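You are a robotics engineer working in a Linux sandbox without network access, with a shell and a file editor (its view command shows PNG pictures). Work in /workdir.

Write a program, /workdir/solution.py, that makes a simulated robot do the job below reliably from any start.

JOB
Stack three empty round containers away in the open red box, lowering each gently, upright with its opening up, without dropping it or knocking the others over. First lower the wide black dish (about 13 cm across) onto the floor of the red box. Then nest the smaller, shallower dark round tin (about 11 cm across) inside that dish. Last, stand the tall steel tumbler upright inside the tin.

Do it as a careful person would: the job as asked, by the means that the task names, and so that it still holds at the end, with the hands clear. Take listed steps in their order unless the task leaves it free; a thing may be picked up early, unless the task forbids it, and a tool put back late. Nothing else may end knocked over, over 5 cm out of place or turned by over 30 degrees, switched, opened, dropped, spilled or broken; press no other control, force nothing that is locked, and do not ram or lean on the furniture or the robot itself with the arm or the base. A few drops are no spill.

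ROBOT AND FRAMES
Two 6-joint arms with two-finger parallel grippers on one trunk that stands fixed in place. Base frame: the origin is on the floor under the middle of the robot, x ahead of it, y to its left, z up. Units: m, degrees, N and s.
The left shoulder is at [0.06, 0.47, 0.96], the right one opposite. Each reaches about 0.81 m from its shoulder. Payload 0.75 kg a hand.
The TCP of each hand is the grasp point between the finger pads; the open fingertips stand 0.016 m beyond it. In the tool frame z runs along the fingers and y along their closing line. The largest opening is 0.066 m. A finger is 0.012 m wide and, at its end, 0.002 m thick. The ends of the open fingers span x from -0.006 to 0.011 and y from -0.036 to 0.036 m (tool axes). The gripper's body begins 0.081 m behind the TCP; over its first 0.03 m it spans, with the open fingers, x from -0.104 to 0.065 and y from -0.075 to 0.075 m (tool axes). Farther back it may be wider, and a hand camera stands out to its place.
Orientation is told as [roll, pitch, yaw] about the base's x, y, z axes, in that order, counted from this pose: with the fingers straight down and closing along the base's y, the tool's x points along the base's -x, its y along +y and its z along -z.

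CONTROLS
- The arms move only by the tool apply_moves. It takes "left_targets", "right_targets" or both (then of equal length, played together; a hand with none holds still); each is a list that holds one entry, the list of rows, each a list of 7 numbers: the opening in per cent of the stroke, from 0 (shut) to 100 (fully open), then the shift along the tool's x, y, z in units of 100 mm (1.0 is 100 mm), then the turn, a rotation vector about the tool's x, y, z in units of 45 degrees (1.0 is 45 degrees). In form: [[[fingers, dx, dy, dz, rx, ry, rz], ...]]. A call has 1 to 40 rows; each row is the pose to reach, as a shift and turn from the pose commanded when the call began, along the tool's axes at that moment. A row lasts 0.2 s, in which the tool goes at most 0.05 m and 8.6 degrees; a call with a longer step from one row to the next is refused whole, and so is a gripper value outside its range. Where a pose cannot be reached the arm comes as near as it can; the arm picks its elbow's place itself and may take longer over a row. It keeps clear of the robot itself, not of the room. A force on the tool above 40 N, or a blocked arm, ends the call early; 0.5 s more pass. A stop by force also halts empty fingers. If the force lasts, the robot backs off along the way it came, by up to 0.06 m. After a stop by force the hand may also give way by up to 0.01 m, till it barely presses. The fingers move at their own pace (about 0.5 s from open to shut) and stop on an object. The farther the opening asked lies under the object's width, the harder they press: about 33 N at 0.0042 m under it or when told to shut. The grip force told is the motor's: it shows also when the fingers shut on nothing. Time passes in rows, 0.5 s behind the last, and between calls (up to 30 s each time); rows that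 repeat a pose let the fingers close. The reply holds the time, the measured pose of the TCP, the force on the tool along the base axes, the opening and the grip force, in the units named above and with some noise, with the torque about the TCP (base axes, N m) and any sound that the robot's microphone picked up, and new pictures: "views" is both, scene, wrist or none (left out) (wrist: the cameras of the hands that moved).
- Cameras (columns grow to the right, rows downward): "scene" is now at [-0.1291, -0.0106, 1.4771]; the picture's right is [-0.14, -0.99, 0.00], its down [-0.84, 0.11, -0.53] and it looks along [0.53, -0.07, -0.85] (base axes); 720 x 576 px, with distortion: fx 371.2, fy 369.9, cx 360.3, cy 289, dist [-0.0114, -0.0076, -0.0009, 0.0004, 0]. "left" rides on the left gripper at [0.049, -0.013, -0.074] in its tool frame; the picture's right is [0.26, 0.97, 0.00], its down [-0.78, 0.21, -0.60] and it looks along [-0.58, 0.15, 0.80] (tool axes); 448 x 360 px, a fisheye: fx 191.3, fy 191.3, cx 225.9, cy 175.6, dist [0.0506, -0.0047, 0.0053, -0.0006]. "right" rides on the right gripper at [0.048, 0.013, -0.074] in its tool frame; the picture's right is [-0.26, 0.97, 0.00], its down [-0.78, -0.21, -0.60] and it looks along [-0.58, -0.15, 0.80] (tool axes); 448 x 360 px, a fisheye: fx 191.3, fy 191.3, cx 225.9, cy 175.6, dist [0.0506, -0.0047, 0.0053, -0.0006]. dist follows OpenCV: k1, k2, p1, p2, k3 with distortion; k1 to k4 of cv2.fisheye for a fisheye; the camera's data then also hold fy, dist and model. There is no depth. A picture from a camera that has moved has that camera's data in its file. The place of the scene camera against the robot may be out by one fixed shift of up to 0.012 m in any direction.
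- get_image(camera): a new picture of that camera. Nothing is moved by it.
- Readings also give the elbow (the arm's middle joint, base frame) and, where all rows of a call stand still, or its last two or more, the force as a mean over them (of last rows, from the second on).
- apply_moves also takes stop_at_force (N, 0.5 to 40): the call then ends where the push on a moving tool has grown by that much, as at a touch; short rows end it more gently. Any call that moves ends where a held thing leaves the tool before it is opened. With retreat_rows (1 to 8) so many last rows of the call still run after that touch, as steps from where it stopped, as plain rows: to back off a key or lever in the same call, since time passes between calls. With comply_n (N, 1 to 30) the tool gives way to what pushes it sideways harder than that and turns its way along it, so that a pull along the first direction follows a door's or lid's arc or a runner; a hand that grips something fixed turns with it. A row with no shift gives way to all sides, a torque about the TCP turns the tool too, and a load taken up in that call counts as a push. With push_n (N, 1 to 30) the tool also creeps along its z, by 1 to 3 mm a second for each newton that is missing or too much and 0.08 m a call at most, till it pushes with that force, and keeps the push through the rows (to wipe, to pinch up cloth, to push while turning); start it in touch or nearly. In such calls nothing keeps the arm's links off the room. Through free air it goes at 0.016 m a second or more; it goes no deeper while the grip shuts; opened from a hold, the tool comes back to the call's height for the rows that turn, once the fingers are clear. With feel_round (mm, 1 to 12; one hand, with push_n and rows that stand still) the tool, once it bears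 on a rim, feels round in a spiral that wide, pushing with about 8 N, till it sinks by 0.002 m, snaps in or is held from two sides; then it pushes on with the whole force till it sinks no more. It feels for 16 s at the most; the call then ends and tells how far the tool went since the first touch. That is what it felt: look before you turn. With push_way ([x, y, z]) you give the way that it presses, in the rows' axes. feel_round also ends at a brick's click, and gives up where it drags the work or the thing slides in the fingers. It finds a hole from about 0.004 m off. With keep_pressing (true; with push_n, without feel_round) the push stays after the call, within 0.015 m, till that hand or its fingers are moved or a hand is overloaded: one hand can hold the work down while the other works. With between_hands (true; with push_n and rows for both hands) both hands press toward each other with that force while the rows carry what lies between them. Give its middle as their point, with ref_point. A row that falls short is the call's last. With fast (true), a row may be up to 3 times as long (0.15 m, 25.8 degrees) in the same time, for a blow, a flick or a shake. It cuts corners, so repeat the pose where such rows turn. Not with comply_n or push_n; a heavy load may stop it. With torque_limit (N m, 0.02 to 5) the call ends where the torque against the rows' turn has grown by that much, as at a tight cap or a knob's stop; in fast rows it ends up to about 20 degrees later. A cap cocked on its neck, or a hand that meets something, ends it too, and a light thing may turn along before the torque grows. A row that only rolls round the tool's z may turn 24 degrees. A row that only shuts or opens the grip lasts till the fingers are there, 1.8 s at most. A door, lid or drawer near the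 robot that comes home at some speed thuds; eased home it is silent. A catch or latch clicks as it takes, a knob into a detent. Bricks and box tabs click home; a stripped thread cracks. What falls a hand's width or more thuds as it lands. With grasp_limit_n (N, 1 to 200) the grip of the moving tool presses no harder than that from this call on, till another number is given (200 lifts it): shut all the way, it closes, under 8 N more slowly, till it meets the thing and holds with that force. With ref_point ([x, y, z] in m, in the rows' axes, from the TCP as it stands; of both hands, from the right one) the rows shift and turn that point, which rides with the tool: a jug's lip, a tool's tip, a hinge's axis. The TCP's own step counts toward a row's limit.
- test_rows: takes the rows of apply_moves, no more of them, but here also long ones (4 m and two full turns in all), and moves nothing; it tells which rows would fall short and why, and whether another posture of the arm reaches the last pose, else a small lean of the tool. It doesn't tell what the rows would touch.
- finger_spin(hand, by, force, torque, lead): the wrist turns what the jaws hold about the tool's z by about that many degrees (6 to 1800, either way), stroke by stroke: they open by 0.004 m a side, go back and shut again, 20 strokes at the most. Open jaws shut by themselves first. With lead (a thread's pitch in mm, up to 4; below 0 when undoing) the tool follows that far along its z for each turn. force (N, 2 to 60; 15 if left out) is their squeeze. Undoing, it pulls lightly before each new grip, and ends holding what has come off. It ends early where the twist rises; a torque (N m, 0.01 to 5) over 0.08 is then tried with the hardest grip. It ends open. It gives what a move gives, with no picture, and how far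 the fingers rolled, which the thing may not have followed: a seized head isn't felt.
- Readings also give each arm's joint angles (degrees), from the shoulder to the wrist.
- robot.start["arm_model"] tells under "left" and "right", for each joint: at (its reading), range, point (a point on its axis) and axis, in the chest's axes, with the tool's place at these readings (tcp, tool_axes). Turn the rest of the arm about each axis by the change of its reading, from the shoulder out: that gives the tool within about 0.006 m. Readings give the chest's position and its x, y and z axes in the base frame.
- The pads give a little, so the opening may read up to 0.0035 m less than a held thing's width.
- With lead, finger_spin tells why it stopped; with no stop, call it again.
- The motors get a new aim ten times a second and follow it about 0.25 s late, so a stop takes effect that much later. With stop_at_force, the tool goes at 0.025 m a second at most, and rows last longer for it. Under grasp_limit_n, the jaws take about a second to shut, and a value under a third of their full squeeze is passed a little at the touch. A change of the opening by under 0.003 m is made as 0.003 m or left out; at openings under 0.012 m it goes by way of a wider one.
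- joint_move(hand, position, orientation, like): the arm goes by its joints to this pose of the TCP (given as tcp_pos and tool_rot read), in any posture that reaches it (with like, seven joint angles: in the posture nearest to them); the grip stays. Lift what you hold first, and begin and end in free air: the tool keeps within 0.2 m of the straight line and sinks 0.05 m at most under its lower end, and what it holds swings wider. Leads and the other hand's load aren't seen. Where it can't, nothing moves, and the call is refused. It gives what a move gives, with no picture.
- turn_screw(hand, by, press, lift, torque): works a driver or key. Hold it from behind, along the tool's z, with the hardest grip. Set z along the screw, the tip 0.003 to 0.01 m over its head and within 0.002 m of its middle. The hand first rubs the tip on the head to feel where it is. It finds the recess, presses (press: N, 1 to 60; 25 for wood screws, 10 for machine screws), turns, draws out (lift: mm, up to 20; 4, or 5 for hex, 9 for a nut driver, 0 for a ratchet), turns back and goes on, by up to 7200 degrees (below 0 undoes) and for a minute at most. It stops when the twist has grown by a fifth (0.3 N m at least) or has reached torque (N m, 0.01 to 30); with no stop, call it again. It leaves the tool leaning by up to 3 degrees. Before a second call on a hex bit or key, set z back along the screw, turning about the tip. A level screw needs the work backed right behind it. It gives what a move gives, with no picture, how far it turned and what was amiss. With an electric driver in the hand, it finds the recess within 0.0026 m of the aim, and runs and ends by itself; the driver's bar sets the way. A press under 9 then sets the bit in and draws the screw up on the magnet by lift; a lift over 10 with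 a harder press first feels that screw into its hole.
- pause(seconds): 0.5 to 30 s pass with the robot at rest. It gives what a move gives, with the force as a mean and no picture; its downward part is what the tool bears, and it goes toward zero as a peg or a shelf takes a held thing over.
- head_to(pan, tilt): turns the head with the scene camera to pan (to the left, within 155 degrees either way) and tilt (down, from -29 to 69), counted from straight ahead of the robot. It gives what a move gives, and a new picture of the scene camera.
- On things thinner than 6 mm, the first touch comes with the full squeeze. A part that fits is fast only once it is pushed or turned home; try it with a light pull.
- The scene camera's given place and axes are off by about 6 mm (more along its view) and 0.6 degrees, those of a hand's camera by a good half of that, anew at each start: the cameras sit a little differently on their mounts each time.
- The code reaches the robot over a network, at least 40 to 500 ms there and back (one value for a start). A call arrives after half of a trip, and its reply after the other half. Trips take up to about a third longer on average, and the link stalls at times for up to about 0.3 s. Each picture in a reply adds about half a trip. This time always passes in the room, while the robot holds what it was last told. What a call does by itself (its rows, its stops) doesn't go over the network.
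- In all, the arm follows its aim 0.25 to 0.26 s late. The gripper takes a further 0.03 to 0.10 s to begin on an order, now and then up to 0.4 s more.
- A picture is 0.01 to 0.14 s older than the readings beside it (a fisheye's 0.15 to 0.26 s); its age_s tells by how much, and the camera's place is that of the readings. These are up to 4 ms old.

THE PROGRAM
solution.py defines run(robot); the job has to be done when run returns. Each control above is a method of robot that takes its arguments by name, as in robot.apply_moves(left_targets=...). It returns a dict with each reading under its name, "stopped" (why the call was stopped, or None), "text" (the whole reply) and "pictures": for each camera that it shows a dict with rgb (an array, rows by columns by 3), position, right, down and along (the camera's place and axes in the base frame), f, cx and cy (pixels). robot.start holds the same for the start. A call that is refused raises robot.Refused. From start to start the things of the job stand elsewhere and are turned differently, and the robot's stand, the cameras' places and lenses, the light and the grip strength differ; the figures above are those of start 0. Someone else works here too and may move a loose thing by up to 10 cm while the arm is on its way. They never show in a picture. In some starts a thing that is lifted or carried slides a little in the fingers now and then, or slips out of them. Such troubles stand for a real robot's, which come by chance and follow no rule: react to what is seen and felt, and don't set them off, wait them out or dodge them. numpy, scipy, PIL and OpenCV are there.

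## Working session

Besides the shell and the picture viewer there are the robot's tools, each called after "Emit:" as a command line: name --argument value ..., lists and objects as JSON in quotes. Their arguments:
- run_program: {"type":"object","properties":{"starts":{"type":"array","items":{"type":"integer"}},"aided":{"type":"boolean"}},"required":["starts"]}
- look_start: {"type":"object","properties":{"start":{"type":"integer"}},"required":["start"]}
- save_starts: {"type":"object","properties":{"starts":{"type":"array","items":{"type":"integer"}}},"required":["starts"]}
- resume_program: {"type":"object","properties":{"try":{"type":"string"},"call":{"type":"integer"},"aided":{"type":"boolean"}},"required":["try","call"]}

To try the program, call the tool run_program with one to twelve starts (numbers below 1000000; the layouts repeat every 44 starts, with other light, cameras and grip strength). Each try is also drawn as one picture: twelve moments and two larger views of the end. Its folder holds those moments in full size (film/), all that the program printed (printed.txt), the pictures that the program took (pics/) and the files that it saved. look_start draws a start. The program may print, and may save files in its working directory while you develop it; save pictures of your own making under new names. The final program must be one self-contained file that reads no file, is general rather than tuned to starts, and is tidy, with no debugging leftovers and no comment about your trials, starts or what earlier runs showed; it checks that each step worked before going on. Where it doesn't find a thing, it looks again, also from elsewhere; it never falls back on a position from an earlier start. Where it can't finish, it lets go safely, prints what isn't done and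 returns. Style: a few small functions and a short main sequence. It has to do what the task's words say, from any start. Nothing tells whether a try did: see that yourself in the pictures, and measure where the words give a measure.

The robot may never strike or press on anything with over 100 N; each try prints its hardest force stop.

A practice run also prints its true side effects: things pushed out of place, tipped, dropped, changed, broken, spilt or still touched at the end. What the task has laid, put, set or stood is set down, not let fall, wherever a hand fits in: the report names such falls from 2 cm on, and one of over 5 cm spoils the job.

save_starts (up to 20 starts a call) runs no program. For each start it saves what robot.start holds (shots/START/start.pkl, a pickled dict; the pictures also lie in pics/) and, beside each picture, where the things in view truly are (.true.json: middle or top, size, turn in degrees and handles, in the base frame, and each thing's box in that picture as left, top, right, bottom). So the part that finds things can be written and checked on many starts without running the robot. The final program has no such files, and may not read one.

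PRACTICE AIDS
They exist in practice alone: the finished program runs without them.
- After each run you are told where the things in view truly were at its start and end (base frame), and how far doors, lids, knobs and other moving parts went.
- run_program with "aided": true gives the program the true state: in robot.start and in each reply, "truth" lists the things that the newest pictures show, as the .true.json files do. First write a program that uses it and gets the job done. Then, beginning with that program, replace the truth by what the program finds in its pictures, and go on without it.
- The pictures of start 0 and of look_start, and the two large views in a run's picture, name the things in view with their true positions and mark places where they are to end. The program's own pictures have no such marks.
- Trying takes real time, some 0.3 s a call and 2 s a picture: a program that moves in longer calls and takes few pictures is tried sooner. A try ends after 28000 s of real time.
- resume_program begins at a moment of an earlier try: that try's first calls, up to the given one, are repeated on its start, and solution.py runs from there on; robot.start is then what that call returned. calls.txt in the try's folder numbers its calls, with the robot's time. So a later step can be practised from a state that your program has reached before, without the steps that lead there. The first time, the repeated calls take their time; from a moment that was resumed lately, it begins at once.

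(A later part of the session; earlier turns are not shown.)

```bash
cd /workdir; sed -n 560,1092p solution.py
```

```text
        return view.look_from(self.pose @ self.mount)

    def send(self, shifts):
        """Play rows of poses, given in the tool's frame, and check the load; friction alone may stop a straight arm once."""
        turns = Rotation.from_matrix(shifts[:, :3, :3]).as_rotvec(degrees=True)
        rows = np.column_stack([np.full(len(shifts), self.grip), shifts[:, :3, 3] * 10, turns / 45])
        reply = self.robot.apply_moves(**{f'{self.side}_targets': [rows.tolist()]})
        before = self.read
        self.note(reply)
        distance, angle = gap_between(before, self.read)
        self.doubt = self.doubt + np.diag([0.004] * 3 + [1.2] * 3) ** 2 * (distance / 0.3 + angle / 120)
        if self.cup and self.width < 0.0007:
            name, self.cup = self.cup.name, None
            raise Mishap(f'the {name} slipped out of the {self.side} hand')
        self.stops = self.stops + 1 if reply['stopped'] else 0
        if self.stops > (self.joints[2] < STRAIGHT):
            raise Mishap(f'the {self.side} arm was stopped: {reply["stopped"]}')

    def set_grip(self, grip):
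        self.grip = grip
        self.send(np.array([np.eye(4)] * 4))

    def aim(self, target):
        """The reading to go for: that of the target, leant about the held cup if it is out of reach."""
        read = self.corrected(target, -1)
        return within_reach(read, (read @ self.hold if self.cup else read)[:3, 3], self.side)

    def step(self, target, pace):
        """One call toward a pose; before a joint turns back, its command crosses the friction's dead band."""
        joints = staggered(joints_of(path_between(self.read, self.aim(target), self.side, pace), self.side), self.side)[:30]
        joints[1:, 4] = np.minimum(joints[1:, 4], MOST_PITCH)
        torque = self.torque
        commands = [joints[0] - COMPLIANCE * torque]
        for before, after in zip(joints, joints[1:]):
            way = np.sign((after - before).round(6)) * (np.ptp(joints, axis=0) > 0.1)
            share = np.where(way, 0.75, 0.3)
            if min(before[2], after[2]) < STRAIGHT:
                way[1:3] = np.sign(way[1:3].sum())
            slack = way * np.clip(way * (torque - IDLE) + share * FRICTION, 0, 2.2 * FRICTION)
            torque = torque - slack
            if abs(COMPLIANCE * slack).max() > 0.2:
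                commands.append(before - COMPLIANCE * torque)
            commands.append(after - COMPLIANCE * torque)
        start, *poses = [links_of(command, self.side)[-1] for command in commands[:41]]
        self.torque = torque
        self.send(np.linalg.inv(start) @ poses)

    def go(self, target, tolerance=0.002, pace=0.025):
        for _ in range(6):
            self.step(target, pace)
            distance, angle = gap_between(self.read, self.aim(target))
            if distance < tolerance and angle < 500 * tolerance:
                return
        if distance > 0.015:
            raise Mishap(f'the {self.side} arm stays {distance:.3f} m short')

    def lower(self, target, height, fine=0.0):
        """Go down to a height over the target or to a touch, under `fine` in small plain steps; tells the height reached."""
        for _ in range(30):
            now = self.pose[2, 3] - target[2, 3]
            if now < height + 0.002 or self.torque[1] < TOUCH:
                break
            if now > fine + 0.002:
                self.step(raised(target, max(now - 0.015, fine, height)), pace=0.004)
            else:
                self.send(np.linalg.inv(self.read) @ raised(self.read, np.array([[-0.002], [-0.004]])))
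        return now

    def above(self, target):
        """The pose over a target at which the hand and its load pass over everything."""
        lift, points = 0, carry(self.hold, self.cup.hull()) if self.cup else gripper_points(STROKE)
        for _ in range(3):
            lift += TRAVEL - carry(self.corrected(self.aim(raised(target, lift)), 1), points)[:, 2].min()
        return raised(target, lift)

    def rise(self):
        if self.above(self.pose)[2, 3] > self.pose[2, 3] + 0.005:
            self.go(self.above(self.pose), tolerance=0.006, pace=0.01)

    def park(self):
        """Rise and go to the side, out of the head camera's view; a held cup stays over the table."""
        self.rise()
        place = np.array([0.40, 0.45, 1.08] if self.cup else [0.28, 0.58, 1.08]) * np.sign(SHOULDERS[self.side])
        if np.linalg.norm(self.pose[:3, 3] - place) > 0.04:
            self.go(frame(place, self.pose[:3, :3] if self.cup else DOWN), tolerance=0.02)

    def clear_away(self):
        """Park with the fingers open; those that are shut on no cup open a little before they rise."""
        if not self.cup and self.grip == SHUT:
            self.set_grip(TIN.release)
        self.park()
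        if not self.cup and self.grip != OPEN:
            self.set_grip(OPEN)


# ---------------------------------------------------------------- keeping track of the things

HEAD_POSES = (0, 48), (-20, 52), (20, 52), (0, 38)
LEAST_SCORE = {BOX: 0.6, DISH: 0.66, TIN: 0.66, TUMBLER: 0.6, BOARD: 0.55}
LEAST_IN_BOX = {DISH: 0.65, TIN: 0.8, TUMBLER: 0.65}  # there the edges of the cup below can pass for some of its own
LEAST_LEANING = 0.82


class Bench:
    """Where the things stand, as the head's camera sees them; cups in the box go with it."""

    def __init__(self, robot):
        self.robot, self.poses, self.fixed, self.stacked, self.view, self.edge = robot, {}, {}, [], None, np.inf
        self.alarms, self.mishaps, self.set_downs = {}, [], collections.Counter()

    def others(self, thing):
        return [(other, pose) for other, pose in {**self.poses, **self.fixed}.items() if other is not thing]

    def in_box(self, pose):
        return distance_to(BOX, self.poses[BOX], pose[:3, 3][None])[0] < 0

    def survey(self, held=None):
        """Find the box and the cups on the table, turning the head for other views while one is missing."""
        boxed = {cup: np.linalg.inv(self.poses[BOX]) @ pose for cup, pose in self.others(BOX) if self.in_box(pose)}
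        things, sightings = [BOX] + [cup for cup in STACK if cup is not held and cup not in boxed], []
        for pan, tilt in HEAD_POSES:
            view, found = View(self.robot.head_to(pan=pan, tilt=tilt)['pictures']['scene']), {}
            if not self.fixed and (fit := search_board(view)).score > LEAST_SCORE[BOARD]:
                self.fixed[BOARD] = fit.pose
            for thing in things:
                fit = search_table(view, thing, list(found.items()))
                if fit.score > LEAST_SCORE[thing]:
                    found[thing] = fit.pose
            if BOX in found:
                sightings.append((view, found))
            if len(found) == len(things):
                break
        if not sightings:
            raise Mishap('the red box is not in sight')
        self.view, found = max(sightings, key=lambda sighting: len(sighting[1]))
        if self.poses and found[BOX][:3, 0] @ self.poses[BOX][:3, 0] < 0:
            found[BOX] = self.view.refine(BOX, found[BOX] @ HALF_TURN, FLAT).pose
        self.edge = min(self.edge, table_edge(self.view, min(pose[0, 3] for pose in found.values())))
        self.poses = {**found, **{cup: found[BOX] @ place for cup, place in boxed.items()}}

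    def alarm(self, thing):
        """Raise a mishap for a thing that seems to have moved, unless that proved wrong at this place before."""
        if thing not in self.alarms or gap_between(self.alarms[thing], self.poses[thing])[0] > 0.015:
            self.alarms[thing] = self.poses[thing]
            raise Mishap(f'the {thing.name} seems to have moved')

    def look_past(self, arm):
        """A new head picture with the arm left out."""
        view = View(self.robot.get_image(camera='scene')['pictures']['scene'])
        elbow, wrist = links_of(arm.joints, arm.side)[2:4, :3, 3]
        cube = grid(*[(-0.05, 0.05)] * 3)
        view.cover(np.vstack([elbow + cube, wrist + cube]), margin=5)
        view.cover(np.vstack([wrist + cube, carry(arm.pose, gripper_points(arm.width))]), margin=7)
        return view

    def check_unmoved(self, arm):
        """Compare what the arm leaves in the head camera's view with the last survey."""
        view = self.look_past(arm)
        if arm.cup:
            view.cover(carry(arm.pose @ arm.hold, arm.cup.hull()), margin=7)
        self.view.clear = view.clear
        for thing, pose in self.poses.items():
            if thing is BOX or not self.in_box(pose):
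                before, now = (each.refine(thing, pose, FLAT, self.others(thing)) for each in (self.view, view))
                if before.count > 40 and (now.score < 0.6 * before.score or gap_between(before.pose, now.pose)[0] > 0.008):
                    self.alarm(thing)

    def fit(self, view, thing, reach, tilt):
        """A thing's fit in a hand picture, sought within this reach of its place and this many degrees of level."""
        shifts = np.arange(-reach, reach + 0.001, 0.004)
        poses = frame(grid(shifts, shifts, (-0.002 * tilt, 0, 0.002 * tilt))) @ self.poses[thing]
        return view.find(thing, poses, (0.01, 0.01, 0.002 * tilt, tilt, tilt, 4), self.others(thing))

    def sight(self, arm, things, reach):
        """Take the arm's bearings from things under its camera; an empty hand has to see them."""
        view = arm.look()
        for thing in things:
            fit = self.fit(view, thing, reach, tilt=2 if arm.cup else 4)
            if fit.score > 0.5:
                arm.correct(thing, self.poses[thing], fit)
                view.look_from(arm.pose @ arm.mount)
            elif not arm.cup:
                raise Mishap(f'the {arm.side} hand does not see the {thing.name}')
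            elif fit.count > 30:
                self.alarm(thing)
        return view

    def settle_front(self, arm):
        """Tell the box's low front from its back, which only a look from above shows well."""
        view, fits = arm.look(), []
        for _ in range(2):
            self.poses[BOX] = self.poses[BOX] @ HALF_TURN
            fits.append(self.fit(view, BOX, 0.032, tilt=4))
        if fits[0].score > fits[1].score:
            self.poses[BOX] = self.poses[BOX] @ HALF_TURN

    def seat_on_stack(self):
        """The middle of the floor on which the next cup is to stand."""
        if not self.stacked:
            return raised(self.poses[BOX], BOX.floor)
        return raised(self.poses[self.stacked[-1]], self.stacked[-1].floor[1])

    def seek_seated(self, view, cup):
        """Tell whether a cup stands level on its seat in the box, and if so count it as stacked."""
        seat, room = self.seat_on_stack(), self.stacked[-1].foot - cup.foot + 0.008 if self.stacked else 0.06
        shifts = np.arange(-room, room + 0.001, 0.003)
        self.poses.pop(cup, None)
        fit = view.find(cup, seat @ frame(grid(shifts, shifts, [0])), (0.005, 0.005, 0.002, 1, 1, 4), self.others(cup))
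        if fit.score > LEAST_IN_BOX[cup] and gap_between(seat, fit.pose)[0] < room + 0.004:
            self.poses[cup] = frame((top_of(cup, fit.pose) - top_of(cup, seat)) * (1, 1, 0)) @ seat
            self.stacked.append(cup)
        return cup in self.stacked

    def seek_leaning(self, view, cup):
        """Find a cup that stands or leans anywhere in the box."""
        x, y, way, lean = grid(np.arange(-0.08, 0.081, 0.005), np.arange(-0.04, 0.041, 0.005),
                               np.arange(0, 360, 20), np.arange(0, 41, 5)).T
        places = np.column_stack([x, y, BOX.floor + cup.foot * np.sin(np.radians(lean))])
        poses = self.poses[BOX] @ frame(places, turn('ZYZ', np.column_stack([way, lean, -way])))
        fit = view.find(cup, poses, (0.005, 0.005, 0.005, 4, 4, 4), self.others(cup), tries=8)
        if fit.score < LEAST_LEANING:
            raise Mishap(f'the {cup.name} is not in sight')
        self.poses[cup] = fit.pose


# ---------------------------------------------------------------- choosing grips and ways

HOPELESS = 60.0
FINGER_ROOM = np.array([0.002, 0, 0])  # the tin goes in off centre and dipped, to leave room for the outer finger


def excess(value, limit, scale):
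    return (np.maximum(value - limit, 0) / scale) ** 4


def grips_of(cup):
    """Tool poses in the cup's frame that pinch its wall squarely on the +x side, and their costs."""
    flip, tilt, depth = grid((0, 180), np.arange(-35, 36, 5), cup.depths).T
    rotation = turn('ZXY', np.column_stack([0 * tilt - 90, 0 * tilt - cup.flare, tilt])) @ DOWN @ turn('z', flip[:, None])
    along = np.column_stack([0 * depth - PINCH[0], 0 * depth, depth - 0.016])
    rim = np.column_stack([0 * depth + cup.rim - 0.0007, -0.6 * depth * rotation[:, 1, 2], 0 * depth + cup.height])
    return frame(rim, rotation) @ frame(along), 0.5 * (tilt / 20) ** 2 + 0.5 * (depth < cup.depths[0])


def grip_of(arm):
    """The grip in which the hand truly holds its cup, turned to the cup's +x side."""
    grip = np.linalg.inv(arm.hold)
    x, y, _ = carry(grip, PINCH[None])[0]
    return frame(rotation=turn('z', -np.degrees(np.arctan2(y, x)))) @ grip


def strain(arm, poses, lift):
    """The cost of poses that take the arm to its limits, there or at the height of travel."""
    low = arm.corrected(poses, -1)
    cost = excess(stretch_of(low, arm.side), 0.565, 0.025) + excess(stretch_of(raised(low, lift), arm.side), 0.58, 0.035)
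    near = cost < HOPELESS
    if near.any():
        *_, pitch, spin = joints_of(low[near], arm.side).T
        cost[near] += excess(abs(pitch - 70), 38, 10) + excess(abs(spin), 145, 15)
    return cost


def crowding(bench, cup, poses, seat, picking):
    """The cost of poses that bring the gripper near other things, low over the bench behind the cup, or back to a mishap."""
    points = carry(poses, gripper_points(STROKE * (PICK if picking else cup.release) / 100))
    behind = np.hypot(points[..., 0], points[..., 1]) - np.hypot(*seat[:2, 3]) - cup.rim
    cost = excess(np.minimum(behind, TRAVEL - points[..., 2]).max(1), 0.005, 0.025) * (not bench.in_box(seat))
    for thing, pose in bench.others(cup):
        if thing is BOX and bench.in_box(seat):
            cost += 2 * excess(-BOX.inside(carry(np.linalg.inv(pose), points)).min(1), -0.016, 0.012)
        elif (picking or thing not in bench.stacked) and gap_between(pose, seat)[0] < 0.35:
            room = 0.05 if thing is BOARD else 0.024
            cost += 2 * excess(-distance_to(thing, pose, points).min(1), -room, room / 2)
    for pose in bench.mishaps:
        offsets = np.column_stack([(poses - pose)[:, :2, 3] / 0.04, rotation_between(pose, poses) / 30])
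        cost += 3 * np.exp(-(offsets ** 2).sum(1))
    return cost


def best_stances(bench, arms, cup, grips, seat, picking=False):
    """For each arm and grip, the cost and pose of the best stance: the hand's side, and how far the cup's far side dips."""
    nesting = cup is TIN and bench.in_box(seat) and not picking
    pivot = np.array([cup.rim, 0, cup.height] if picking else [cup.foot, 0, 0])
    side, dip = grid(np.arange(0, 360, 5 if bench.in_box(seat) else 15), (5, 8, 11) if nesting else (0, 5, 10)).T
    stances = frame(rotation=turn('z', side[:, None])) @ frame(pivot - nesting * FINGER_ROOM, turn('y', -dip[:, None])) @ frame(-pivot)
    poses = (seat @ stances @ grips[:, None]).reshape(-1, 4, 4)
    cost = np.array([strain(arm, poses, TRAVEL - seat[2, 3]) for arm in arms])
    near = (cost < HOPELESS).any(0)
    cost[:, near] += crowding(bench, cup, poses[near], seat, picking)
    cost = cost.reshape(len(arms), len(grips), -1) + ((dip - dip.min()) / 8) ** 2
    return cost.min(2), poses.reshape(len(grips), -1, 4, 4)[np.arange(len(grips)), cost.argmin(2)]


def seats_for(bench, arms, cup):
    """Where the cup may end, each place with what it costs to bring the next cup there."""
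    if cup is not DISH:
        return [(bench.seat_on_stack(), 0)]
    grips, awkward = grips_of(TIN)
    seats = [(bench.seat_on_stack() @ frame((x, 0, 0)), abs(x) * 10) for x in (-0.024, -0.012, 0, 0.012, 0.024, 0.032)]
    return [(seat, cost + (best_stances(bench, arms, TIN, grips, raised(seat, DISH.floor[1]))[0] + awkward).min())
            for seat, cost in seats]


def free_spots(bench, cup):
    """Places along the table's front where the cup can stand for a moment."""
    spots = grid(bench.edge + cup.foot + np.arange(0.012, 0.2, 0.025), np.arange(-0.32, 0.321, 0.02), [TABLE])
    for thing, pose in bench.others(cup):
        spots = spots[distance_to(thing, pose, spots) > cup.rim + 0.022]
    return frame(spots)


def toll_for(bench, cup):
    """The cost of setting a cup down on the way and taking it anew; it grows with every time."""
    return 3.0 * 1.5 ** bench.set_downs[cup]


def handovers(bench, arms, cup, direct, toll):
    """The free spots, the cost of going on from each, and for each arm and grip the cost of the best way by one."""
    (grips, awkward), spots = grips_of(cup), free_spots(bench, cup)
    costs = np.array([best_stances(bench, arms, cup, grips, spot)[0] for spot in spots]).reshape(-1, *direct.shape)
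    by_spot = np.inf
    for _ in range(3):
        onward = toll + (costs + awkward + np.minimum(direct, by_spot)).min((1, 2))
        by_spot = (costs + onward[:, None, None]).min(0, initial=np.inf)
    return spots, onward, by_spot


def direct_costs(bench, arms, cup, seats):
    """For each arm and grip, the cost of taking the cup to its end in one go."""
    return np.min([best_stances(bench, arms, cup, grips_of(cup)[0], seat)[0] + cost for seat, cost in seats], 0)


def plan_pick(bench, arms, cup):
    """The arm, its grip and its pose that start the cheapest way."""
    (grips, awkward), seats, toll = grips_of(cup), seats_for(bench, arms, cup), toll_for(bench, cup)
    cost, poses = best_stances(bench, arms, cup, grips, bench.poses[cup], picking=True)
    onward = direct_costs(bench, arms, cup, seats)
    if (cost + awkward + onward).min() > toll + onward.min():
        onward = np.minimum(onward, handovers(bench, arms, cup, onward, toll)[2])
    total = cost + awkward + onward
    which, grip = np.unravel_index(total.argmin(), total.shape)
    if cost[which, grip] > HOPELESS / 2:
        raise Mishap(f'neither hand can take the {cup.name} where it stands')
    return arms[which], grips[grip], poses[which, grip]


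def plan_place(bench, arms, arm):
    """The seat to which the hand takes its cup next, and the pose there: at the end, or on the way."""
    seats, toll = seats_for(bench, arms, arm.cup), toll_for(bench, arm.cup)
    direct = direct_costs(bench, arms, arm.cup, seats)
    best = best_seat(bench, arm, seats)
    if best[0] > toll + direct.min():
        spots, onward, _ = handovers(bench, arms, arm.cup, direct, toll)
        best = best_seat(bench, arm, [*seats, *zip(spots, onward)])
    return best[1:]


def best_seat(bench, arm, seats):
    options = []
    for seat, onward in seats:
        cost, pose = best_stances(bench, [arm], arm.cup, grip_of(arm)[None], seat)
        options.append((cost[0, 0] + onward, seat, pose[0, 0]))
    return min(options, key=lambda option: option[0])


# ---------------------------------------------------------------- the steps

def hover(bench, arm, thing):
    """Bring an empty hand over a thing, or as near as it comes with ease."""
    way = (bench.poses[thing][:3, 3] - SHOULDERS[arm.side]) * (1, 1, 0)
    place = bench.poses[thing][:3, 3] + 0.22 * UP - way * max(0, 1 - 0.62 / np.linalg.norm(way))
    yaw = np.degrees(np.arctan2(*(bench.poses[thing][1::-1, 0] if thing is BOX else way[1::-1])))
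    arm.look()
    arm.go(frame(place, turn('z', yaw % 180 - 90) @ DOWN), tolerance=0.01)
    bench.check_unmoved(arm)


def distance(bench, arm, thing):
    return np.linalg.norm(bench.poses[thing][:3, 3] - SHOULDERS[arm.side])


def take_bearings(bench, arms):
    """Let each hand look at a tall thing near it, the hand that is nearer to the box at the box."""
    bench.survey()
    nearer, farther = sorted(arms, key=lambda arm: distance(bench, arm, BOX))
    hover(bench, nearer, BOX)
    bench.settle_front(nearer)
    bench.sight(nearer, [BOX], 0.032)
    nearer.park()
    mark = min({BOX, TUMBLER} & set(bench.poses), key=lambda thing: distance(bench, farther, thing))
    hover(bench, farther, mark)
    bench.sight(farther, [mark], 0.032)
    return True


def pick(bench, arm, cup, grip, pose):
    """Pinch the cup's wall and lift it to the height of travel."""
    arm.go(raised(arm.above(pose), 0.02), tolerance=0.008)
    arm.set_grip(PICK)
    bench.check_unmoved(arm)
    bench.sight(arm, [cup], 0.024)
    arm.go(raised(pose, 0.055), tolerance=0.005, pace=0.015)
    bench.sight(arm, [cup], 0.012)
    if arm.lower(pose, 0) > 0.006:
        raise Mishap(f'the fingers met something over the {cup.name}')
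    if bench.fit(arm.look(), cup, 0.008, tilt=2).score < 0.5:
        bench.alarm(cup)
    arm.set_grip(SHUT)
    if not 0.0007 < arm.width < 0.012:
        raise Mishap(f'the fingers did not get the wall of the {cup.name}')
    arm.cup, arm.hold = cup, np.linalg.inv(grip)
    del bench.poses[cup]
    arm.step(raised(arm.pose, 0.025), pace=0.005)
    arm.look(play=0.008)
    arm.rise()
    arm.look()


def least_height(bench, arm, seat, pose):
    """How far over its pose the hand has to stop so that the outer finger can't wedge between tin and dish."""
    height = -0.015
    if arm.cup is TIN and bench.in_box(seat):
        fingers = mirrored(finger_points(arm.width, count=45))
        points = carry(np.linalg.inv(bench.poses[DISH]) @ pose, fingers)
        height = max(height, (DISH.height - points[DISH.outside(points)[0] > -0.002, 2]).max())
    return height


def set_down(bench, arm, seat, pose):
    """Lower the held cup onto a seat until it is borne, and let go."""
    cup, goal = arm.cup, pose @ arm.hold
    marks = [BOX] if bench.in_box(seat) else []

    def sighted(things):
        bench.sight(arm, things, 0.008)
        if gap_between(pose @ arm.hold, goal)[1] > 10:
            raise Mishap(f'the {cup.name} has turned in the fingers')
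        return goal @ np.linalg.inv(arm.hold)

    arm.go(arm.above(pose), tolerance=0.008)
    bench.check_unmoved(arm)
    if cup is TUMBLER:
        arm.plumb(bench.look_past(arm))
    for height in (0.115, 0.065):
        if arm.lower(sighted(marks), height) > height + 0.007:
            raise Mishap(f'the {cup.name} met something on the way down')
    target = sighted([])
    height = least_height(bench, arm, seat, target)
    arm.lower(target, height, fine=max(height, 0) + 0.016)
    if (arm.pose @ arm.hold - seat)[2, 3] > 0.016:
        raise Mishap(f'the {cup.name} met something over its seat')
    bench.poses[cup] = seat
    bench.set_downs[cup] += 1
    let_go(arm, seat)


def let_go(arm, seat):
    """Open the fingers and rise, at first only a little; a cup that comes along goes back and is twisted free."""
    cup, place, arm.cup = arm.cup, arm.pose, None
    poses = frame(grid(*(place @ arm.hold)[:2, 3:], seat[2, 3] + np.arange(-0.012, 0.041, 0.002)))
    arm.set_grip(cup.release)
    for twist in (8, -8, 8):
        arm.go(raised(place, 0.03), tolerance=0.005, pace=0.005)
        fit = arm.look().find(cup, poses, (0.003, 0.003, 0.002, 3, 3, 1))
        if fit.score < 0.6 or top_of(cup, fit.pose)[2] < top_of(cup, seat)[2] + 0.02:
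            break
        arm.lower(place, 0)
        arm.go(nudged(place, place[:3, 3], np.r_[0, 0, 0.004, 0, 0, twist]), tolerance=0.005, pace=0.005)
    arm.rise()
    arm.set_grip(OPEN)


def search_box(bench, arms, cup):
    """Look for a cup in the box, the tall one first from the head, then from above; tells whether it is stacked."""
    if cup is TUMBLER and bench.seek_seated(bench.view, cup):
        return True
    arm = min(arms, key=lambda arm: distance(bench, arm, BOX))
    hover(bench, arm, BOX)
    view = bench.sight(arm, [BOX], 0.024)
    if bench.seek_seated(view, cup):
        return True
    bench.seek_leaning(view, cup)
    arm.park()
    return False


def bring(bench, arms, cup):
    """Move a cup one leg of its way, starting from what is seen; tells whether it is stacked."""
    arm = next((arm for arm in arms if arm.cup), None)
    bench.survey(held=arm and cup)
    if not arm:
        if (cup not in bench.poses or bench.in_box(bench.poses[cup])) and search_box(bench, arms, cup):
            return True
        arm, grip, pose = plan_pick(bench, arms, cup)
        pick(bench, arm, cup, grip, pose)
    set_down(bench, arm, *plan_place(bench, arms, arm))
    return bench.in_box(bench.poses[cup]) and bench.seek_seated(bench.sight(arm, [BOX], 0.016), cup)


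def free_hands(bench, arms):
    """Stand a cup that is still held on a free spot of the table."""
    for arm in arms:
        if arm.cup:
            bench.survey(held=arm.cup)
            set_down(bench, arm, *best_seat(bench, arm, [(spot, 0) for spot in free_spots(bench, arm.cup)])[1:])
            arm.park()
    return True


def persist(step, bench, arms, *cup):
    """Repeat a step until it is done, each time with both hands up and aside; tells whether it worked."""
    bench.mishaps = []
    for _ in range(10):
        try:
            for arm in arms:
                arm.clear_away()
            if step(bench, arms, *cup):
                return True
        except (Mishap, bench.robot.Refused) as mishap:
            print(f'Starting afresh: {mishap}.')
            bench.mishaps += [arm.pose for arm in arms]
    return False


def run(robot):
    bench, arms = Bench(robot), [Arm(robot, side) for side in SHOULDERS]
    if persist(take_bearings, bench, arms):
        for cup in STACK:
            if not persist(bring, bench, arms, cup):
                break
    persist(free_hands, bench, arms)
    missing = [cup.name for cup in STACK if cup not in bench.stacked]
    print('Not stacked: ' + ', '.join(missing) + '.' if missing else 'The dish, the tin and the tumbler are stacked in the box.')
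```

```bash
cd /workdir/dev; cat build.sh; cat dbg.py; cat calls.py; ls; md5sum ../solution.py ../runs/022_start396012/solution.py
```

```text
#!/bin/bash
cd /workdir/dev; cat p[1-7]_*.py > ../solution.py
[ "$1" = final ] || cat dbg.py >> ../solution.py
python -m py_compile ../solution.py && wc -l ../solution.py; rm -rf ../__pycache__


# ======== practice harness
import pickle as _pk, time as _tm, traceback as _tb
_LOG, _S = [], {'truth': {}, 'n': 0, 'lines': []}
_NAMES = {'black parts dish': DISH, 'round tin': TIN, 'steel tumbler': TUMBLER, 'scrap box': BOX}
def _say(*a):
    _S['lines'].append(f"[{_S['n']}] " + ' '.join(np.array2string(x, precision=1, suppress_small=True, floatmode='fixed', max_line_width=200) if isinstance(x, np.ndarray) else f'{x:.2f}' if isinstance(x, float) else str(x) for x in a))
class _Proxy:
    def __init__(s, r): s._r = r; s.start = r.start; s.Refused = r.Refused; _LOG.append(('start', dict(r.start)))
    def __getattr__(s, name):
        def call(**kw):
            _S['n'] += 1
            rep = getattr(s._r, name)(**kw); d = dict(rep); d.pop('text', None); d['kw'] = kw; d['n'] = _S['n']; _LOG.append((name, d))
            for t in rep.get('truth') or []:
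                if t['name'] in _NAMES: _S['truth'][_NAMES[t['name']]] = dict(t, n=_S['n'])
            for k in rep:
                if 'reach' in k: _say('!!', k)
            if rep.get('stopped'): _say('!! stopped', rep['stopped'][:70]); _print(_S['n'], rep['stopped'][:70])
            return rep
        return call
def _wrap(owner, name, after=None, before=None):
    f = owner[name] if isinstance(owner, dict) else getattr(owner, name)
    def g(*a, **k):
        pre = before(*a, **k) if before else None
        out = f(*a, **k)
        if after: after(out, pre, *a, **k)
        return out
    owner.__setitem__(name, g) if isinstance(owner, dict) else setattr(owner, name, g)
def _tilt(p): return float(np.degrees(np.arccos(np.clip(p[2, 2], -1, 1))))
def _rel(arm):
    T, b = _S['truth'], _S.get('bench')
    if arm.cup in T and BOX in T and T[arm.cup]['n'] == _S['n']:
        est = arm.pose @ arm.hold; c = carry(est, np.array([[0, 0, arm.cup.height / 2]]))[0] - b.poses[BOX][:3, 3]
        true = np.array(T[arm.cup]['centre']) - [*T[BOX]['centre'][:2], TABLE]
        return 'held true-est (box axes)', 1000 * (true - c) @ b.poses[BOX][:3, :3], 'tilt true', T[arm.cup]['tilt'], 'est', _tilt(est), 'w', arm.width * 1000
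    return ()
def _find(out, pre, view, shape, *a, **k):
    _S['last'] = out
    if isinstance(shape, Fingers) or view.picture['model'] != 'fisheye': return
    _S['fit0'], _S['fit'] = _S.get('fit'), out
    _LOG.append(('fit', dict(n=_S['n'], name=shape.name, pose=out.pose, score=out.score, found=out.count, cov=out.covariance, eye=view.eye, axes=view.axes, clear=np.packbits(view.clear > .5))))
_wrap(View, 'find', _find)
_wrap(Arm, 'correct', lambda o, pre, arm, thing, exp, fit: _say('  sight', arm.side[0], thing.name, fit.score, fit.count, 'seen', np.r_[1000 * (top_of(thing, fit.pose) - top_of(thing, exp)), rotation_between(exp, fit.pose)], 'err', arm.error * [1e3, 1e3, 1e3, 1, 1, 1], *_rel(arm)))
_wrap(Arm, 'look', lambda o, pre, arm, **k: arm.cup and _say('  hold', _S['fit0'].score, _S['fit'].score, 'change', np.r_[1000 * (arm.hold - pre)[:3, 3], rotation_between(pre, arm.hold)], *_rel(arm)), lambda arm, **k: arm.hold)
_wrap(Arm, 'plumb', lambda o, pre, arm, v: _say('  plumb change', rotation_between(pre, arm.hold), *_rel(arm)), lambda arm, v: arm.hold)
_wrap(Arm, 'go', lambda o, pre, arm, t, **k: _say(' go', arm.side[0], 1000 * t[:3, 3], 'calls', _S['n'] - pre, 'off', np.r_[1000 * (arm.read - arm.aim(t))[:3, 3], rotation_between(arm.aim(t), arm.read)], 'lean', float(gap_between(arm.aim(t), arm.corrected(t, -1))[1])), lambda *a, **k: _S['n'])
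_wrap(Arm, 'lower', lambda o, pre, arm, t, h, **k: _say(' lower to', h * 1000., 'got', float(o * 1000), 'calls', _S['n'] - pre, 'off', 1000 * (arm.pose - t)[:2, 3], 'w', arm.width * 1000, 'tau', float(arm.torque[1]), *_rel(arm)), lambda *a, **k: _S['n'])
_wrap(Arm, 'step', lambda o, pre, arm, t, *a, **k: _LOG.append(('step', dict(n=_S['n'], side=arm.side, before=pre, aim=arm.aim(t), read=arm.read, torque=arm.torque, idle=IDLE, width=arm.width))), lambda arm, *a, **k: arm.read)
_wrap(Arm, 'set_grip', lambda o, pre, arm, g, *a: _say(' grip', g, 'w', arm.width * 1000, 'moved', 1000 * (arm.read - pre)[:3, 3]), lambda arm, *a: arm.read)
def _sv(o, pre, b, *a, **k):
    _S['bench'] = b
    _say('SURVEY', *[x for t, p in b.poses.items() for x in (t.name, 1000 * p[:2, 3], *(['off', 1000 * (p[:2, 3] - _S['truth'][t]['centre'][:2])] if t in _S['truth'] else []))], 'yaw', float(np.degrees(np.arctan2(*b.poses[BOX][1::-1, 0]))), 'edge', float(b.edge), 'board', *[1000 * p[:2, 3] for p in b.fixed.values()])
_wrap(Bench, 'survey', _sv)
_wrap(Bench, 'settle_front', lambda o, pre, b, arm: _say('front', float(np.degrees(np.arctan2(*b.poses[BOX][1::-1, 0]))), 'true', (_S['truth'][BOX]['yaw'] + 90) % 360 - 180 if BOX in _S['truth'] else '?'))
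def _desc(b, arm, cup, pose):
    P = carry(np.linalg.inv(b.poses[BOX]) @ pose, gripper_points(.013))
    return arm.side, cup.name, 1000 * pose[:3, 3], 'tooltilt', _tilt(-pose), 'stretch', float(1000 * stretch_of(arm.corrected(pose, -1), arm.side)), 'cl', float(1000 * BOX.inside(P).min()), 'q', joints_of(pose[None], arm.side)[0].round()
_wrap(globals(), 'plan_pick', lambda o, pre, b, arms, cup, *a: _say('PICK', *_desc(b, o[0], cup, o[2]), 'cpu', _tm.process_time() - pre), lambda *a: _tm.process_time())
_wrap(globals(), 'plan_place', lambda o, pre, b, arms, arm, *a: _say('PLACE', 'BOX' if b.in_box(o[0]) else 'table', 1000 * (np.linalg.inv(b.poses[BOX]) @ o[0])[:3, 3], *_desc(b, arm, arm.cup, o[1]), 'dip', _tilt(o[1] @ arm.hold)))
def _chk(o, pre, b, view, cup):
    T = _S['truth']; B = np.linalg.inv(b.poses[BOX])
    for f in [dict(pose=_S['last'].pose, score=_S['last'].score, found=_S['last'].count)]:
        _say('CHECK', cup.name, cup in b.stacked, f['score'], int(f['found']), 'top in box', 1000 * (top_of(cup, B @ f['pose']) - [0, 0, cup.height]), 'tilt', _tilt(f['pose']), *(('true', 1000 * (np.array(T[cup]['centre']) - [*T[BOX]['centre'][:2], TABLE + cup.height / 2]) @ b.poses[BOX][:3, :3], T[cup]['tilt']) if cup in T else ()))
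_wrap(Bench, 'seek_seated', _chk)
_wrap(Bench, 'seek_leaning', _chk)
def _lg(o, pre, arm, seat):
    cup, stands, n = pre
    _say('LEFT', cup.name, *[x for t, f in _LOG if t == 'fit' and f['n'] > n for x in (f['score'], float(1000 * (top_of(cup, f['pose']) - top_of(cup, stands))[2]))])
_wrap(globals(), 'let_go', _lg, lambda arm, seat: (arm.cup, seat, _S['n']))
_print = print
def print(*a):
    _say('PRINT', *a)
    _print(f"[{_S['n']}]", *[str(x)[:110] for x in a])
_run = run
def run(robot):
    try: _run(_Proxy(robot))
    except Exception: _say(_tb.format_exc()); _print(_tb.format_exc()[-600:])
    finally:
        _pk.dump(_LOG, open('log.pkl', 'wb')); open('trace.txt', 'w').write('\n'.join(_S['lines']) + '\n')
from t_common import *
L=load(sys.argv[1]); a,b=int(sys.argv[2]),int(sys.argv[3])
for t,r in L:
    if t=='apply_moves' and a<=r['n']<=b:
        k=list(r['kw'])[0]; h=k.split('_')[0]; P=tool(r,h); q=joints_of(P[None],h)[0]; rows=np.array(r['kw'][k][0])
        print(r['n'],h[0],'pos',1000*P[:3,3],'q',q[:5],'tau',joint_torques(links_of(q,h),r[h+'_force'],r[h+'_ft_torque'])[[1,2,4]],'w %.1f'%(1000*r[h+'_grip_width']),'cmd',100*P[:3,:3]@rows[-1,1:4],len(rows),r.get('sound') or '')
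a1.py
a2.py
a3.py
bak016
bak021
boxcal.py
build.sh
calls.py
cam.py
dbg.py
drop.py
e1.py
e2.py
e3.py
e4.py
e5.py
e6.py
events.py
exp_lib.py
fr.npy
fr.py
hp.py
hp2.py
kin.py
mock.py
mont.py
mount.pkl
p1_geo.py
p2_vis.py
p3_kin.py
p4_arm.py
p5_bench.py
p6_plan.py
p7_main.py
plan0.py
plan1.py
replay.py
shadow.py
show.py
steps.py
summ.py
t1.py
t10.py
t11.py
t12.py
t13.py
t14.py
t15.py
t16.py
t17.py
t18.py
t19.py
t2.py
t20.py
t21.py
t22.py
t23.py
t24.py
t25.py
t26.py
t27.py
t28.py
t29.py
t3.py
t30.py
t31.py
t32.py
t33.py
t34.py
t35.py
t36.py
t37.py
t38.py
t39.py
t4.py
t40.py
t41.py
t42.py
t5.py
t6.py
t7.py
t8.py
t9.py
t_common.py
v0.py
v1.py
befb5e06c8ef20aab880ae643feb041b  ../solution.py
befb5e06c8ef20aab880ae643feb041b  ../runs/022_start396012/solution.py
```

```bash
cd /workdir/dev; cp ../solution.py bak021/solution_final_022.py; ./build.sh
```

```text
1172 ../solution.py
```

Emit:
run_program --starts '[396012,180436,748028]' --aided true

```text
start 396012: the program ran to its end; ended at 577 s after 270 calls; force stops 9, the hardest at 40 N; side effects: none; picture: runs/023_start396012/film.png
truly, at the start (base frame, m): black parts dish middle [0.439, -0.184, 0.773], turned 122.0 degrees; scrap box middle [0.47, 0.064, 0.812], turned 132.0 degrees; round tin middle [0.416, 0.297, 0.766], turned -180.0 degrees; steel tumbler middle [0.569, 0.334, 0.807], turned 31.0 degrees
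truly, at the end (base frame, m): black parts dish middle [0.498, 0.096, 0.777], turned -128.0 degrees; scrap box middle [0.469, 0.066, 0.813], turned 134.0 degrees; round tin middle [0.499, 0.098, 0.774], turned -79.0 degrees; steel tumbler middle [0.498, 0.093, 0.819], turned 103.0 degrees
truly, parts that move: cooler motor shaft turns from 0 (shut) to 360 (open) degrees: -0 at the start, -0 to -0 on the way, -0 at the end; tester dial turns from 0 (shut) to 110 (open) degrees: 0 at the start, 0 to 0 on the way, 0 at the end
[71] Starting afresh: the right hand does not see the dish.
137 stopped in row 7 (left hand): the force on the tool passed its limit a
138 stopped in row 3 (left hand): the force on the tool passed its limit a
[138] Starting afresh: the left arm was stopped: stopped in row 3 (left hand): the force on the tool passed its limi
140 stopped in row 2 (left hand): the force on the tool passed its limit a
141 stopped in row 4 (left hand): the force on the tool passed its limit a
[141] Starting afresh: the left arm was stopped: stopped in row 4 (left hand): the force on the tool passed its limi
142 stopped in row 4 (left hand): the force on the tool passed its limit a
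[142] Starting afresh: the left arm was stopped: stopped in row 4 (left hand): the force on the tool passed its limi
143 stopped in row 7 (left hand): the force on the tool passed its limit a
[143] Starting afresh: the left arm was stopped: stopped in row 7 (left hand): the force on the tool passed its limi
144 stopped in row 4 (left hand): the force on the tool passed its limit a
[144] Starting afresh: the left arm was stopped: stopped in row 4 (left hand): the force on the tool passed its limi
145 stopped in row 4 (left hand): the force on the tool passed its limit a
[145] Starting afresh: the left arm was stopped: stopped in row 4 (left hand): the force on the tool passed its limi
201 stopped in row 4 (left hand): the force on the tool passed its limit a
[270] The dish, the tin and the tumbler are stacked in the box.

start 180436: the program ran to its end; ended at 835 s after 318 calls; force stops 2, the hardest at 40 N; side effects: tumbler tipped; picture: runs/023_start180436/film.png
truly, at the start (base frame, m): black parts dish middle [0.378, -0.419, 0.773], turned -50.0 degrees; scrap box middle [0.542, -0.122, 0.812], turned 151.0 degrees; round tin middle [0.363, 0.162, 0.766], turned 19.0 degrees; steel tumbler middle [0.548, 0.332, 0.807], turned 88.0 degrees
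truly, at the end (base frame, m): black parts dish middle [0.552, -0.101, 0.777], turned 95.0 degrees; scrap box middle [0.542, -0.122, 0.812], turned 151.0 degrees; round tin middle [0.553, -0.099, 0.774], turned 89.0 degrees; steel tumbler middle [0.068, -0.636, 0.032], turned 88.0 degrees
truly, parts that move: cooler motor shaft turns from 0 (shut) to 360 (open) degrees: -0 at the start, -0 to -0 on the way, -0 at the end; tester dial turns from 0 (shut) to 110 (open) degrees: 0 at the start, 0 to 0 on the way, 0 at the end
140 stopped in row 4 (right hand): the force on the tool passed its limit 
[225] Starting afresh: the tumbler seems to have moved.
[238] Starting afresh: the tumbler is not in sight.
[249] Starting afresh: the tumbler is not in sight.
250 stopped in row 3 (right hand): the force on the tool passed its limit 
[261] Starting afresh: the tumbler is not in sight.
[272] Starting afresh: the tumbler is not in sight.
[283] Starting afresh: the tumbler is not in sight.
[294] Starting afresh: the tumbler is not in sight.
[305] Starting afresh: the tumbler is not in sight.
[316] Starting afresh: the tumbler is not in sight.
[318] Not stacked: tumbler.

start 748028: the program ran to its end; ended at 357 s after 164 calls; force stops 0; side effects: none; picture: runs/023_start748028/film.png
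truly, at the start (base frame, m): black parts dish middle [0.439, -0.286, 0.773], turned 135.0 degrees; scrap box middle [0.425, 0.004, 0.812], turned 47.0 degrees; round tin middle [0.508, 0.233, 0.766], turned 90.0 degrees; steel tumbler middle [0.373, 0.4, 0.807], turned 57.0 degrees
truly, at the end (base frame, m): black parts dish middle [0.425, 0.0, 0.777], turned -85.0 degrees; scrap box middle [0.423, 0.002, 0.813], turned 47.0 degrees; round tin middle [0.425, -0.002, 0.774], turned 48.0 degrees; steel tumbler middle [0.422, -0.003, 0.819], turned 66.0 degrees
truly, parts that move: cooler motor shaft turns from 0 (shut) to 360 (open) degrees: -0 at the start, -0 to -0 on the way, -0 at the end; tester dial turns from 0 (shut) to 110 (open) degrees: 0 at the start, 0 to 0 on the way, 0 at the end
[164] The dish, the tin and the tumbler are stacked in the box.
```

```bash
cd /workdir/runs/023_start180436; awk -F'[][]' '$2>=175 && $2<=240' trace.txt | cut -c1-260
```

```text
[175]  lower to 0.00 got 0.09 calls 4 off [ 0.1 -0.4] w 30.10 tau -2.63
[177]  grip 0 w 2.70 moved [ 0.2 -0.5 -0.9]
[179]   hold 0.76 0.79 change [ 0.5  0.6  3.5 -0.7 -1.1  0.1] held true-est (box axes) [-16.8   6.5   4.4] tilt true 1 est 1.64 w 2.50
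[180]  go l [ 559.4  384.2 1006.1] calls 1 off [ 1.0  0.0  0.6 -0.0  0.1 -0.1] lean 0.00
[181]   hold 0.75 0.81 change [-0.2 -0.0  0.5 -0.1 -0.1  0.0] held true-est (box axes) [-18.2   6.2   5.4] tilt true 1 est 1.42 w 2.50
[181] PLACE table [  8.0 233.5  -0.0] left tumbler [356.6  36.9 858.5] tooltilt 4.88 stretch 526.64 cl -33.32 q [-54.0  49.0  61.0  -4.0  67.0 -57.0] dip 0.00
[183]  go l [ 356.6   36.9 1005.7] calls 2 off [-0.8 -0.6  3.2 -0.4 -0.5 -0.3] lean 0.00
[185]   plumb change [0.0 0.0 0.0] held true-est (box axes) [-20.9   8.7   8.4] tilt true 2 est 0.34 w 2.50
[186]   hold 0.79 0.84 change [-0.2  0.1  0.1 -0.0 -0.0  0.0] held true-est (box axes) [-21.0   8.5   7.8] tilt true 2 est 0.85 w 2.50
[189]  lower to 115.00 got 114.12 calls 3 off [0.2 0.5] w 2.50 tau -0.05 held true-est (box axes) [-21.8   9.1   8.1] tilt true 1 est 0.58 w 2.50
[190]   hold 0.78 0.78 change [-0.1  0.2 -0.1 -0.1 -0.1  0.0] held true-est (box axes) [-21.3   8.2   8.1] tilt true 1 est 0.85 w 2.50
[194]  lower to 65.00 got 63.77 calls 4 off [0.1 0.0] w 2.50 tau -1.56 held true-est (box axes) [-21.9   8.8   8.3] tilt true 2 est 0.48 w 2.50
[195]   hold 0.77 0.80 change [ 0.1  0.3 -0.0 -0.1 -0.0  0.0] held true-est (box axes) [-22.0   8.1   8.3] tilt true 2 est 1.08 w 2.50
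[206]  lower to -15.00 got -7.36 calls 11 off [ 0.3 -1.4] w 2.50 tau -6.41 held true-est (box axes) [-21.6   7.3   8.3] tilt true 1 est 0.18 w 2.50
[207]  grip 30 w 19.60 moved [-0.7  0.2 -4.8]
[208]  go l [357.0  35.3 881.0] calls 1 off [-0.1 -1.0  2.5 -0.2 -0.2 -0.0] lean 0.00
[210]  go l [356.6  34.0 916.1] calls 1 off [ 0.0  0.1 -1.0  0.0 -0.1 -0.1] lean 0.00
[211]  grip 100 w 65.70 moved [-0.1 -0.2  3.2]
[211] LEFT tumbler 0.83 -2.75
[212]  go l [ 280.0  580.0 1080.0] calls 1 off [-2.7  1.5 -5.4 -1.6 -0.1  0.4] lean 0.00
[213] SURVEY red box [ 556.8 -116.2] off [14.8  5.8] tumbler [338.4 -17.7] off [16.4  6.3] dish [566.2 -96.1] off [14.2  3.9] tin [566.7 -94.8] off [13.7  4.2] yaw 62.14 edge 0.31 board
[213] PICK right tumbler [319.4  12.5 854.7] tooltilt 10.76 stretch 523.85 cl -37.02 q [  65.0   53.0   56.0  -10.0   67.0 -138.0] cpu 0.05
[215]  go r [319.4  12.5 935.6] calls 2 off [-2.9 -1.1  0.2 -0.4 -0.1  0.0] lean 0.00
[216]  grip 45 w 30.10 moved [ 0.1  0.4 -0.1]
[218]   sight r tumbler 0.93 99 seen [-0.3 -0.7  8.0 -0.5 -1.8 -0.0] err [17.8  7.7 -6.2 -1.3 -0.2  0.0]
[219]  go r [319.4  12.5 909.7] calls 1 off [1.5 2.2 1.8 0.1 0.2 0.4] lean 0.00
[220]   sight r tumbler 0.72 147 seen [ 0.8  0.2 -0.1  3.8 -2.2  0.0] err [18.0  9.1 -6.8 -1.2  1.9  0.1]
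[224]  lower to 0.00 got 1.35 calls 4 off [0.9 0.1] w 30.10 tau -2.30
[225] PRINT Starting afresh: the tumbler seems to have moved.
[226]  go r [320.1  11.0 915.6] calls 1 off [-1.0  1.7 -2.4  0.2  0.2  0.1] lean 0.00
[228]  go r [ 280.0 -580.0 1080.0] calls 2 off [-0.9  0.7 -2.4  0.9  0.4  0.0] lean 0.00
[229]  grip 100 w 66.10 moved [-0.1 -0.9 -0.1]
[233] SURVEY red box [ 557.0 -116.5] off [15.0  5.5] dish [566.4 -96.4] off [14.4  4.6] tin [566.9 -95.1] off [13.9  3.9] yaw 62.35 edge 0.31 board
[233] CHECK tumbler False 0.51 85 top in box [-6.1 41.5  7.9] tilt 1.16 true [-675.3  181.4 -775.0] 84
[236]  go r [ 557.0 -116.5  970.0] calls 2 off [-0.1  0.1  5.4  0.4 -0.4  0.2] lean 8.25
[238]   sight r red box 0.96 85 seen [-2.3  1.3 -2.8  0.1  1.9 -0.5] err [18.9  8.7 -4.0 -2.0  1.1  0.6]
[238] CHECK tumbler False 0.53 128 top in box [18.7 16.5  7.9] tilt 0.11 true [-675.3  181.4 -775.0] 84
[238] PRINT Starting afresh: the tumbler is not in sight.
[240]  go r [ 280.0 -580.0 1080.0] calls 2 off [-2.4 -0.1  0.1  0.9 -1.1 -0.1] lean 0.00
```

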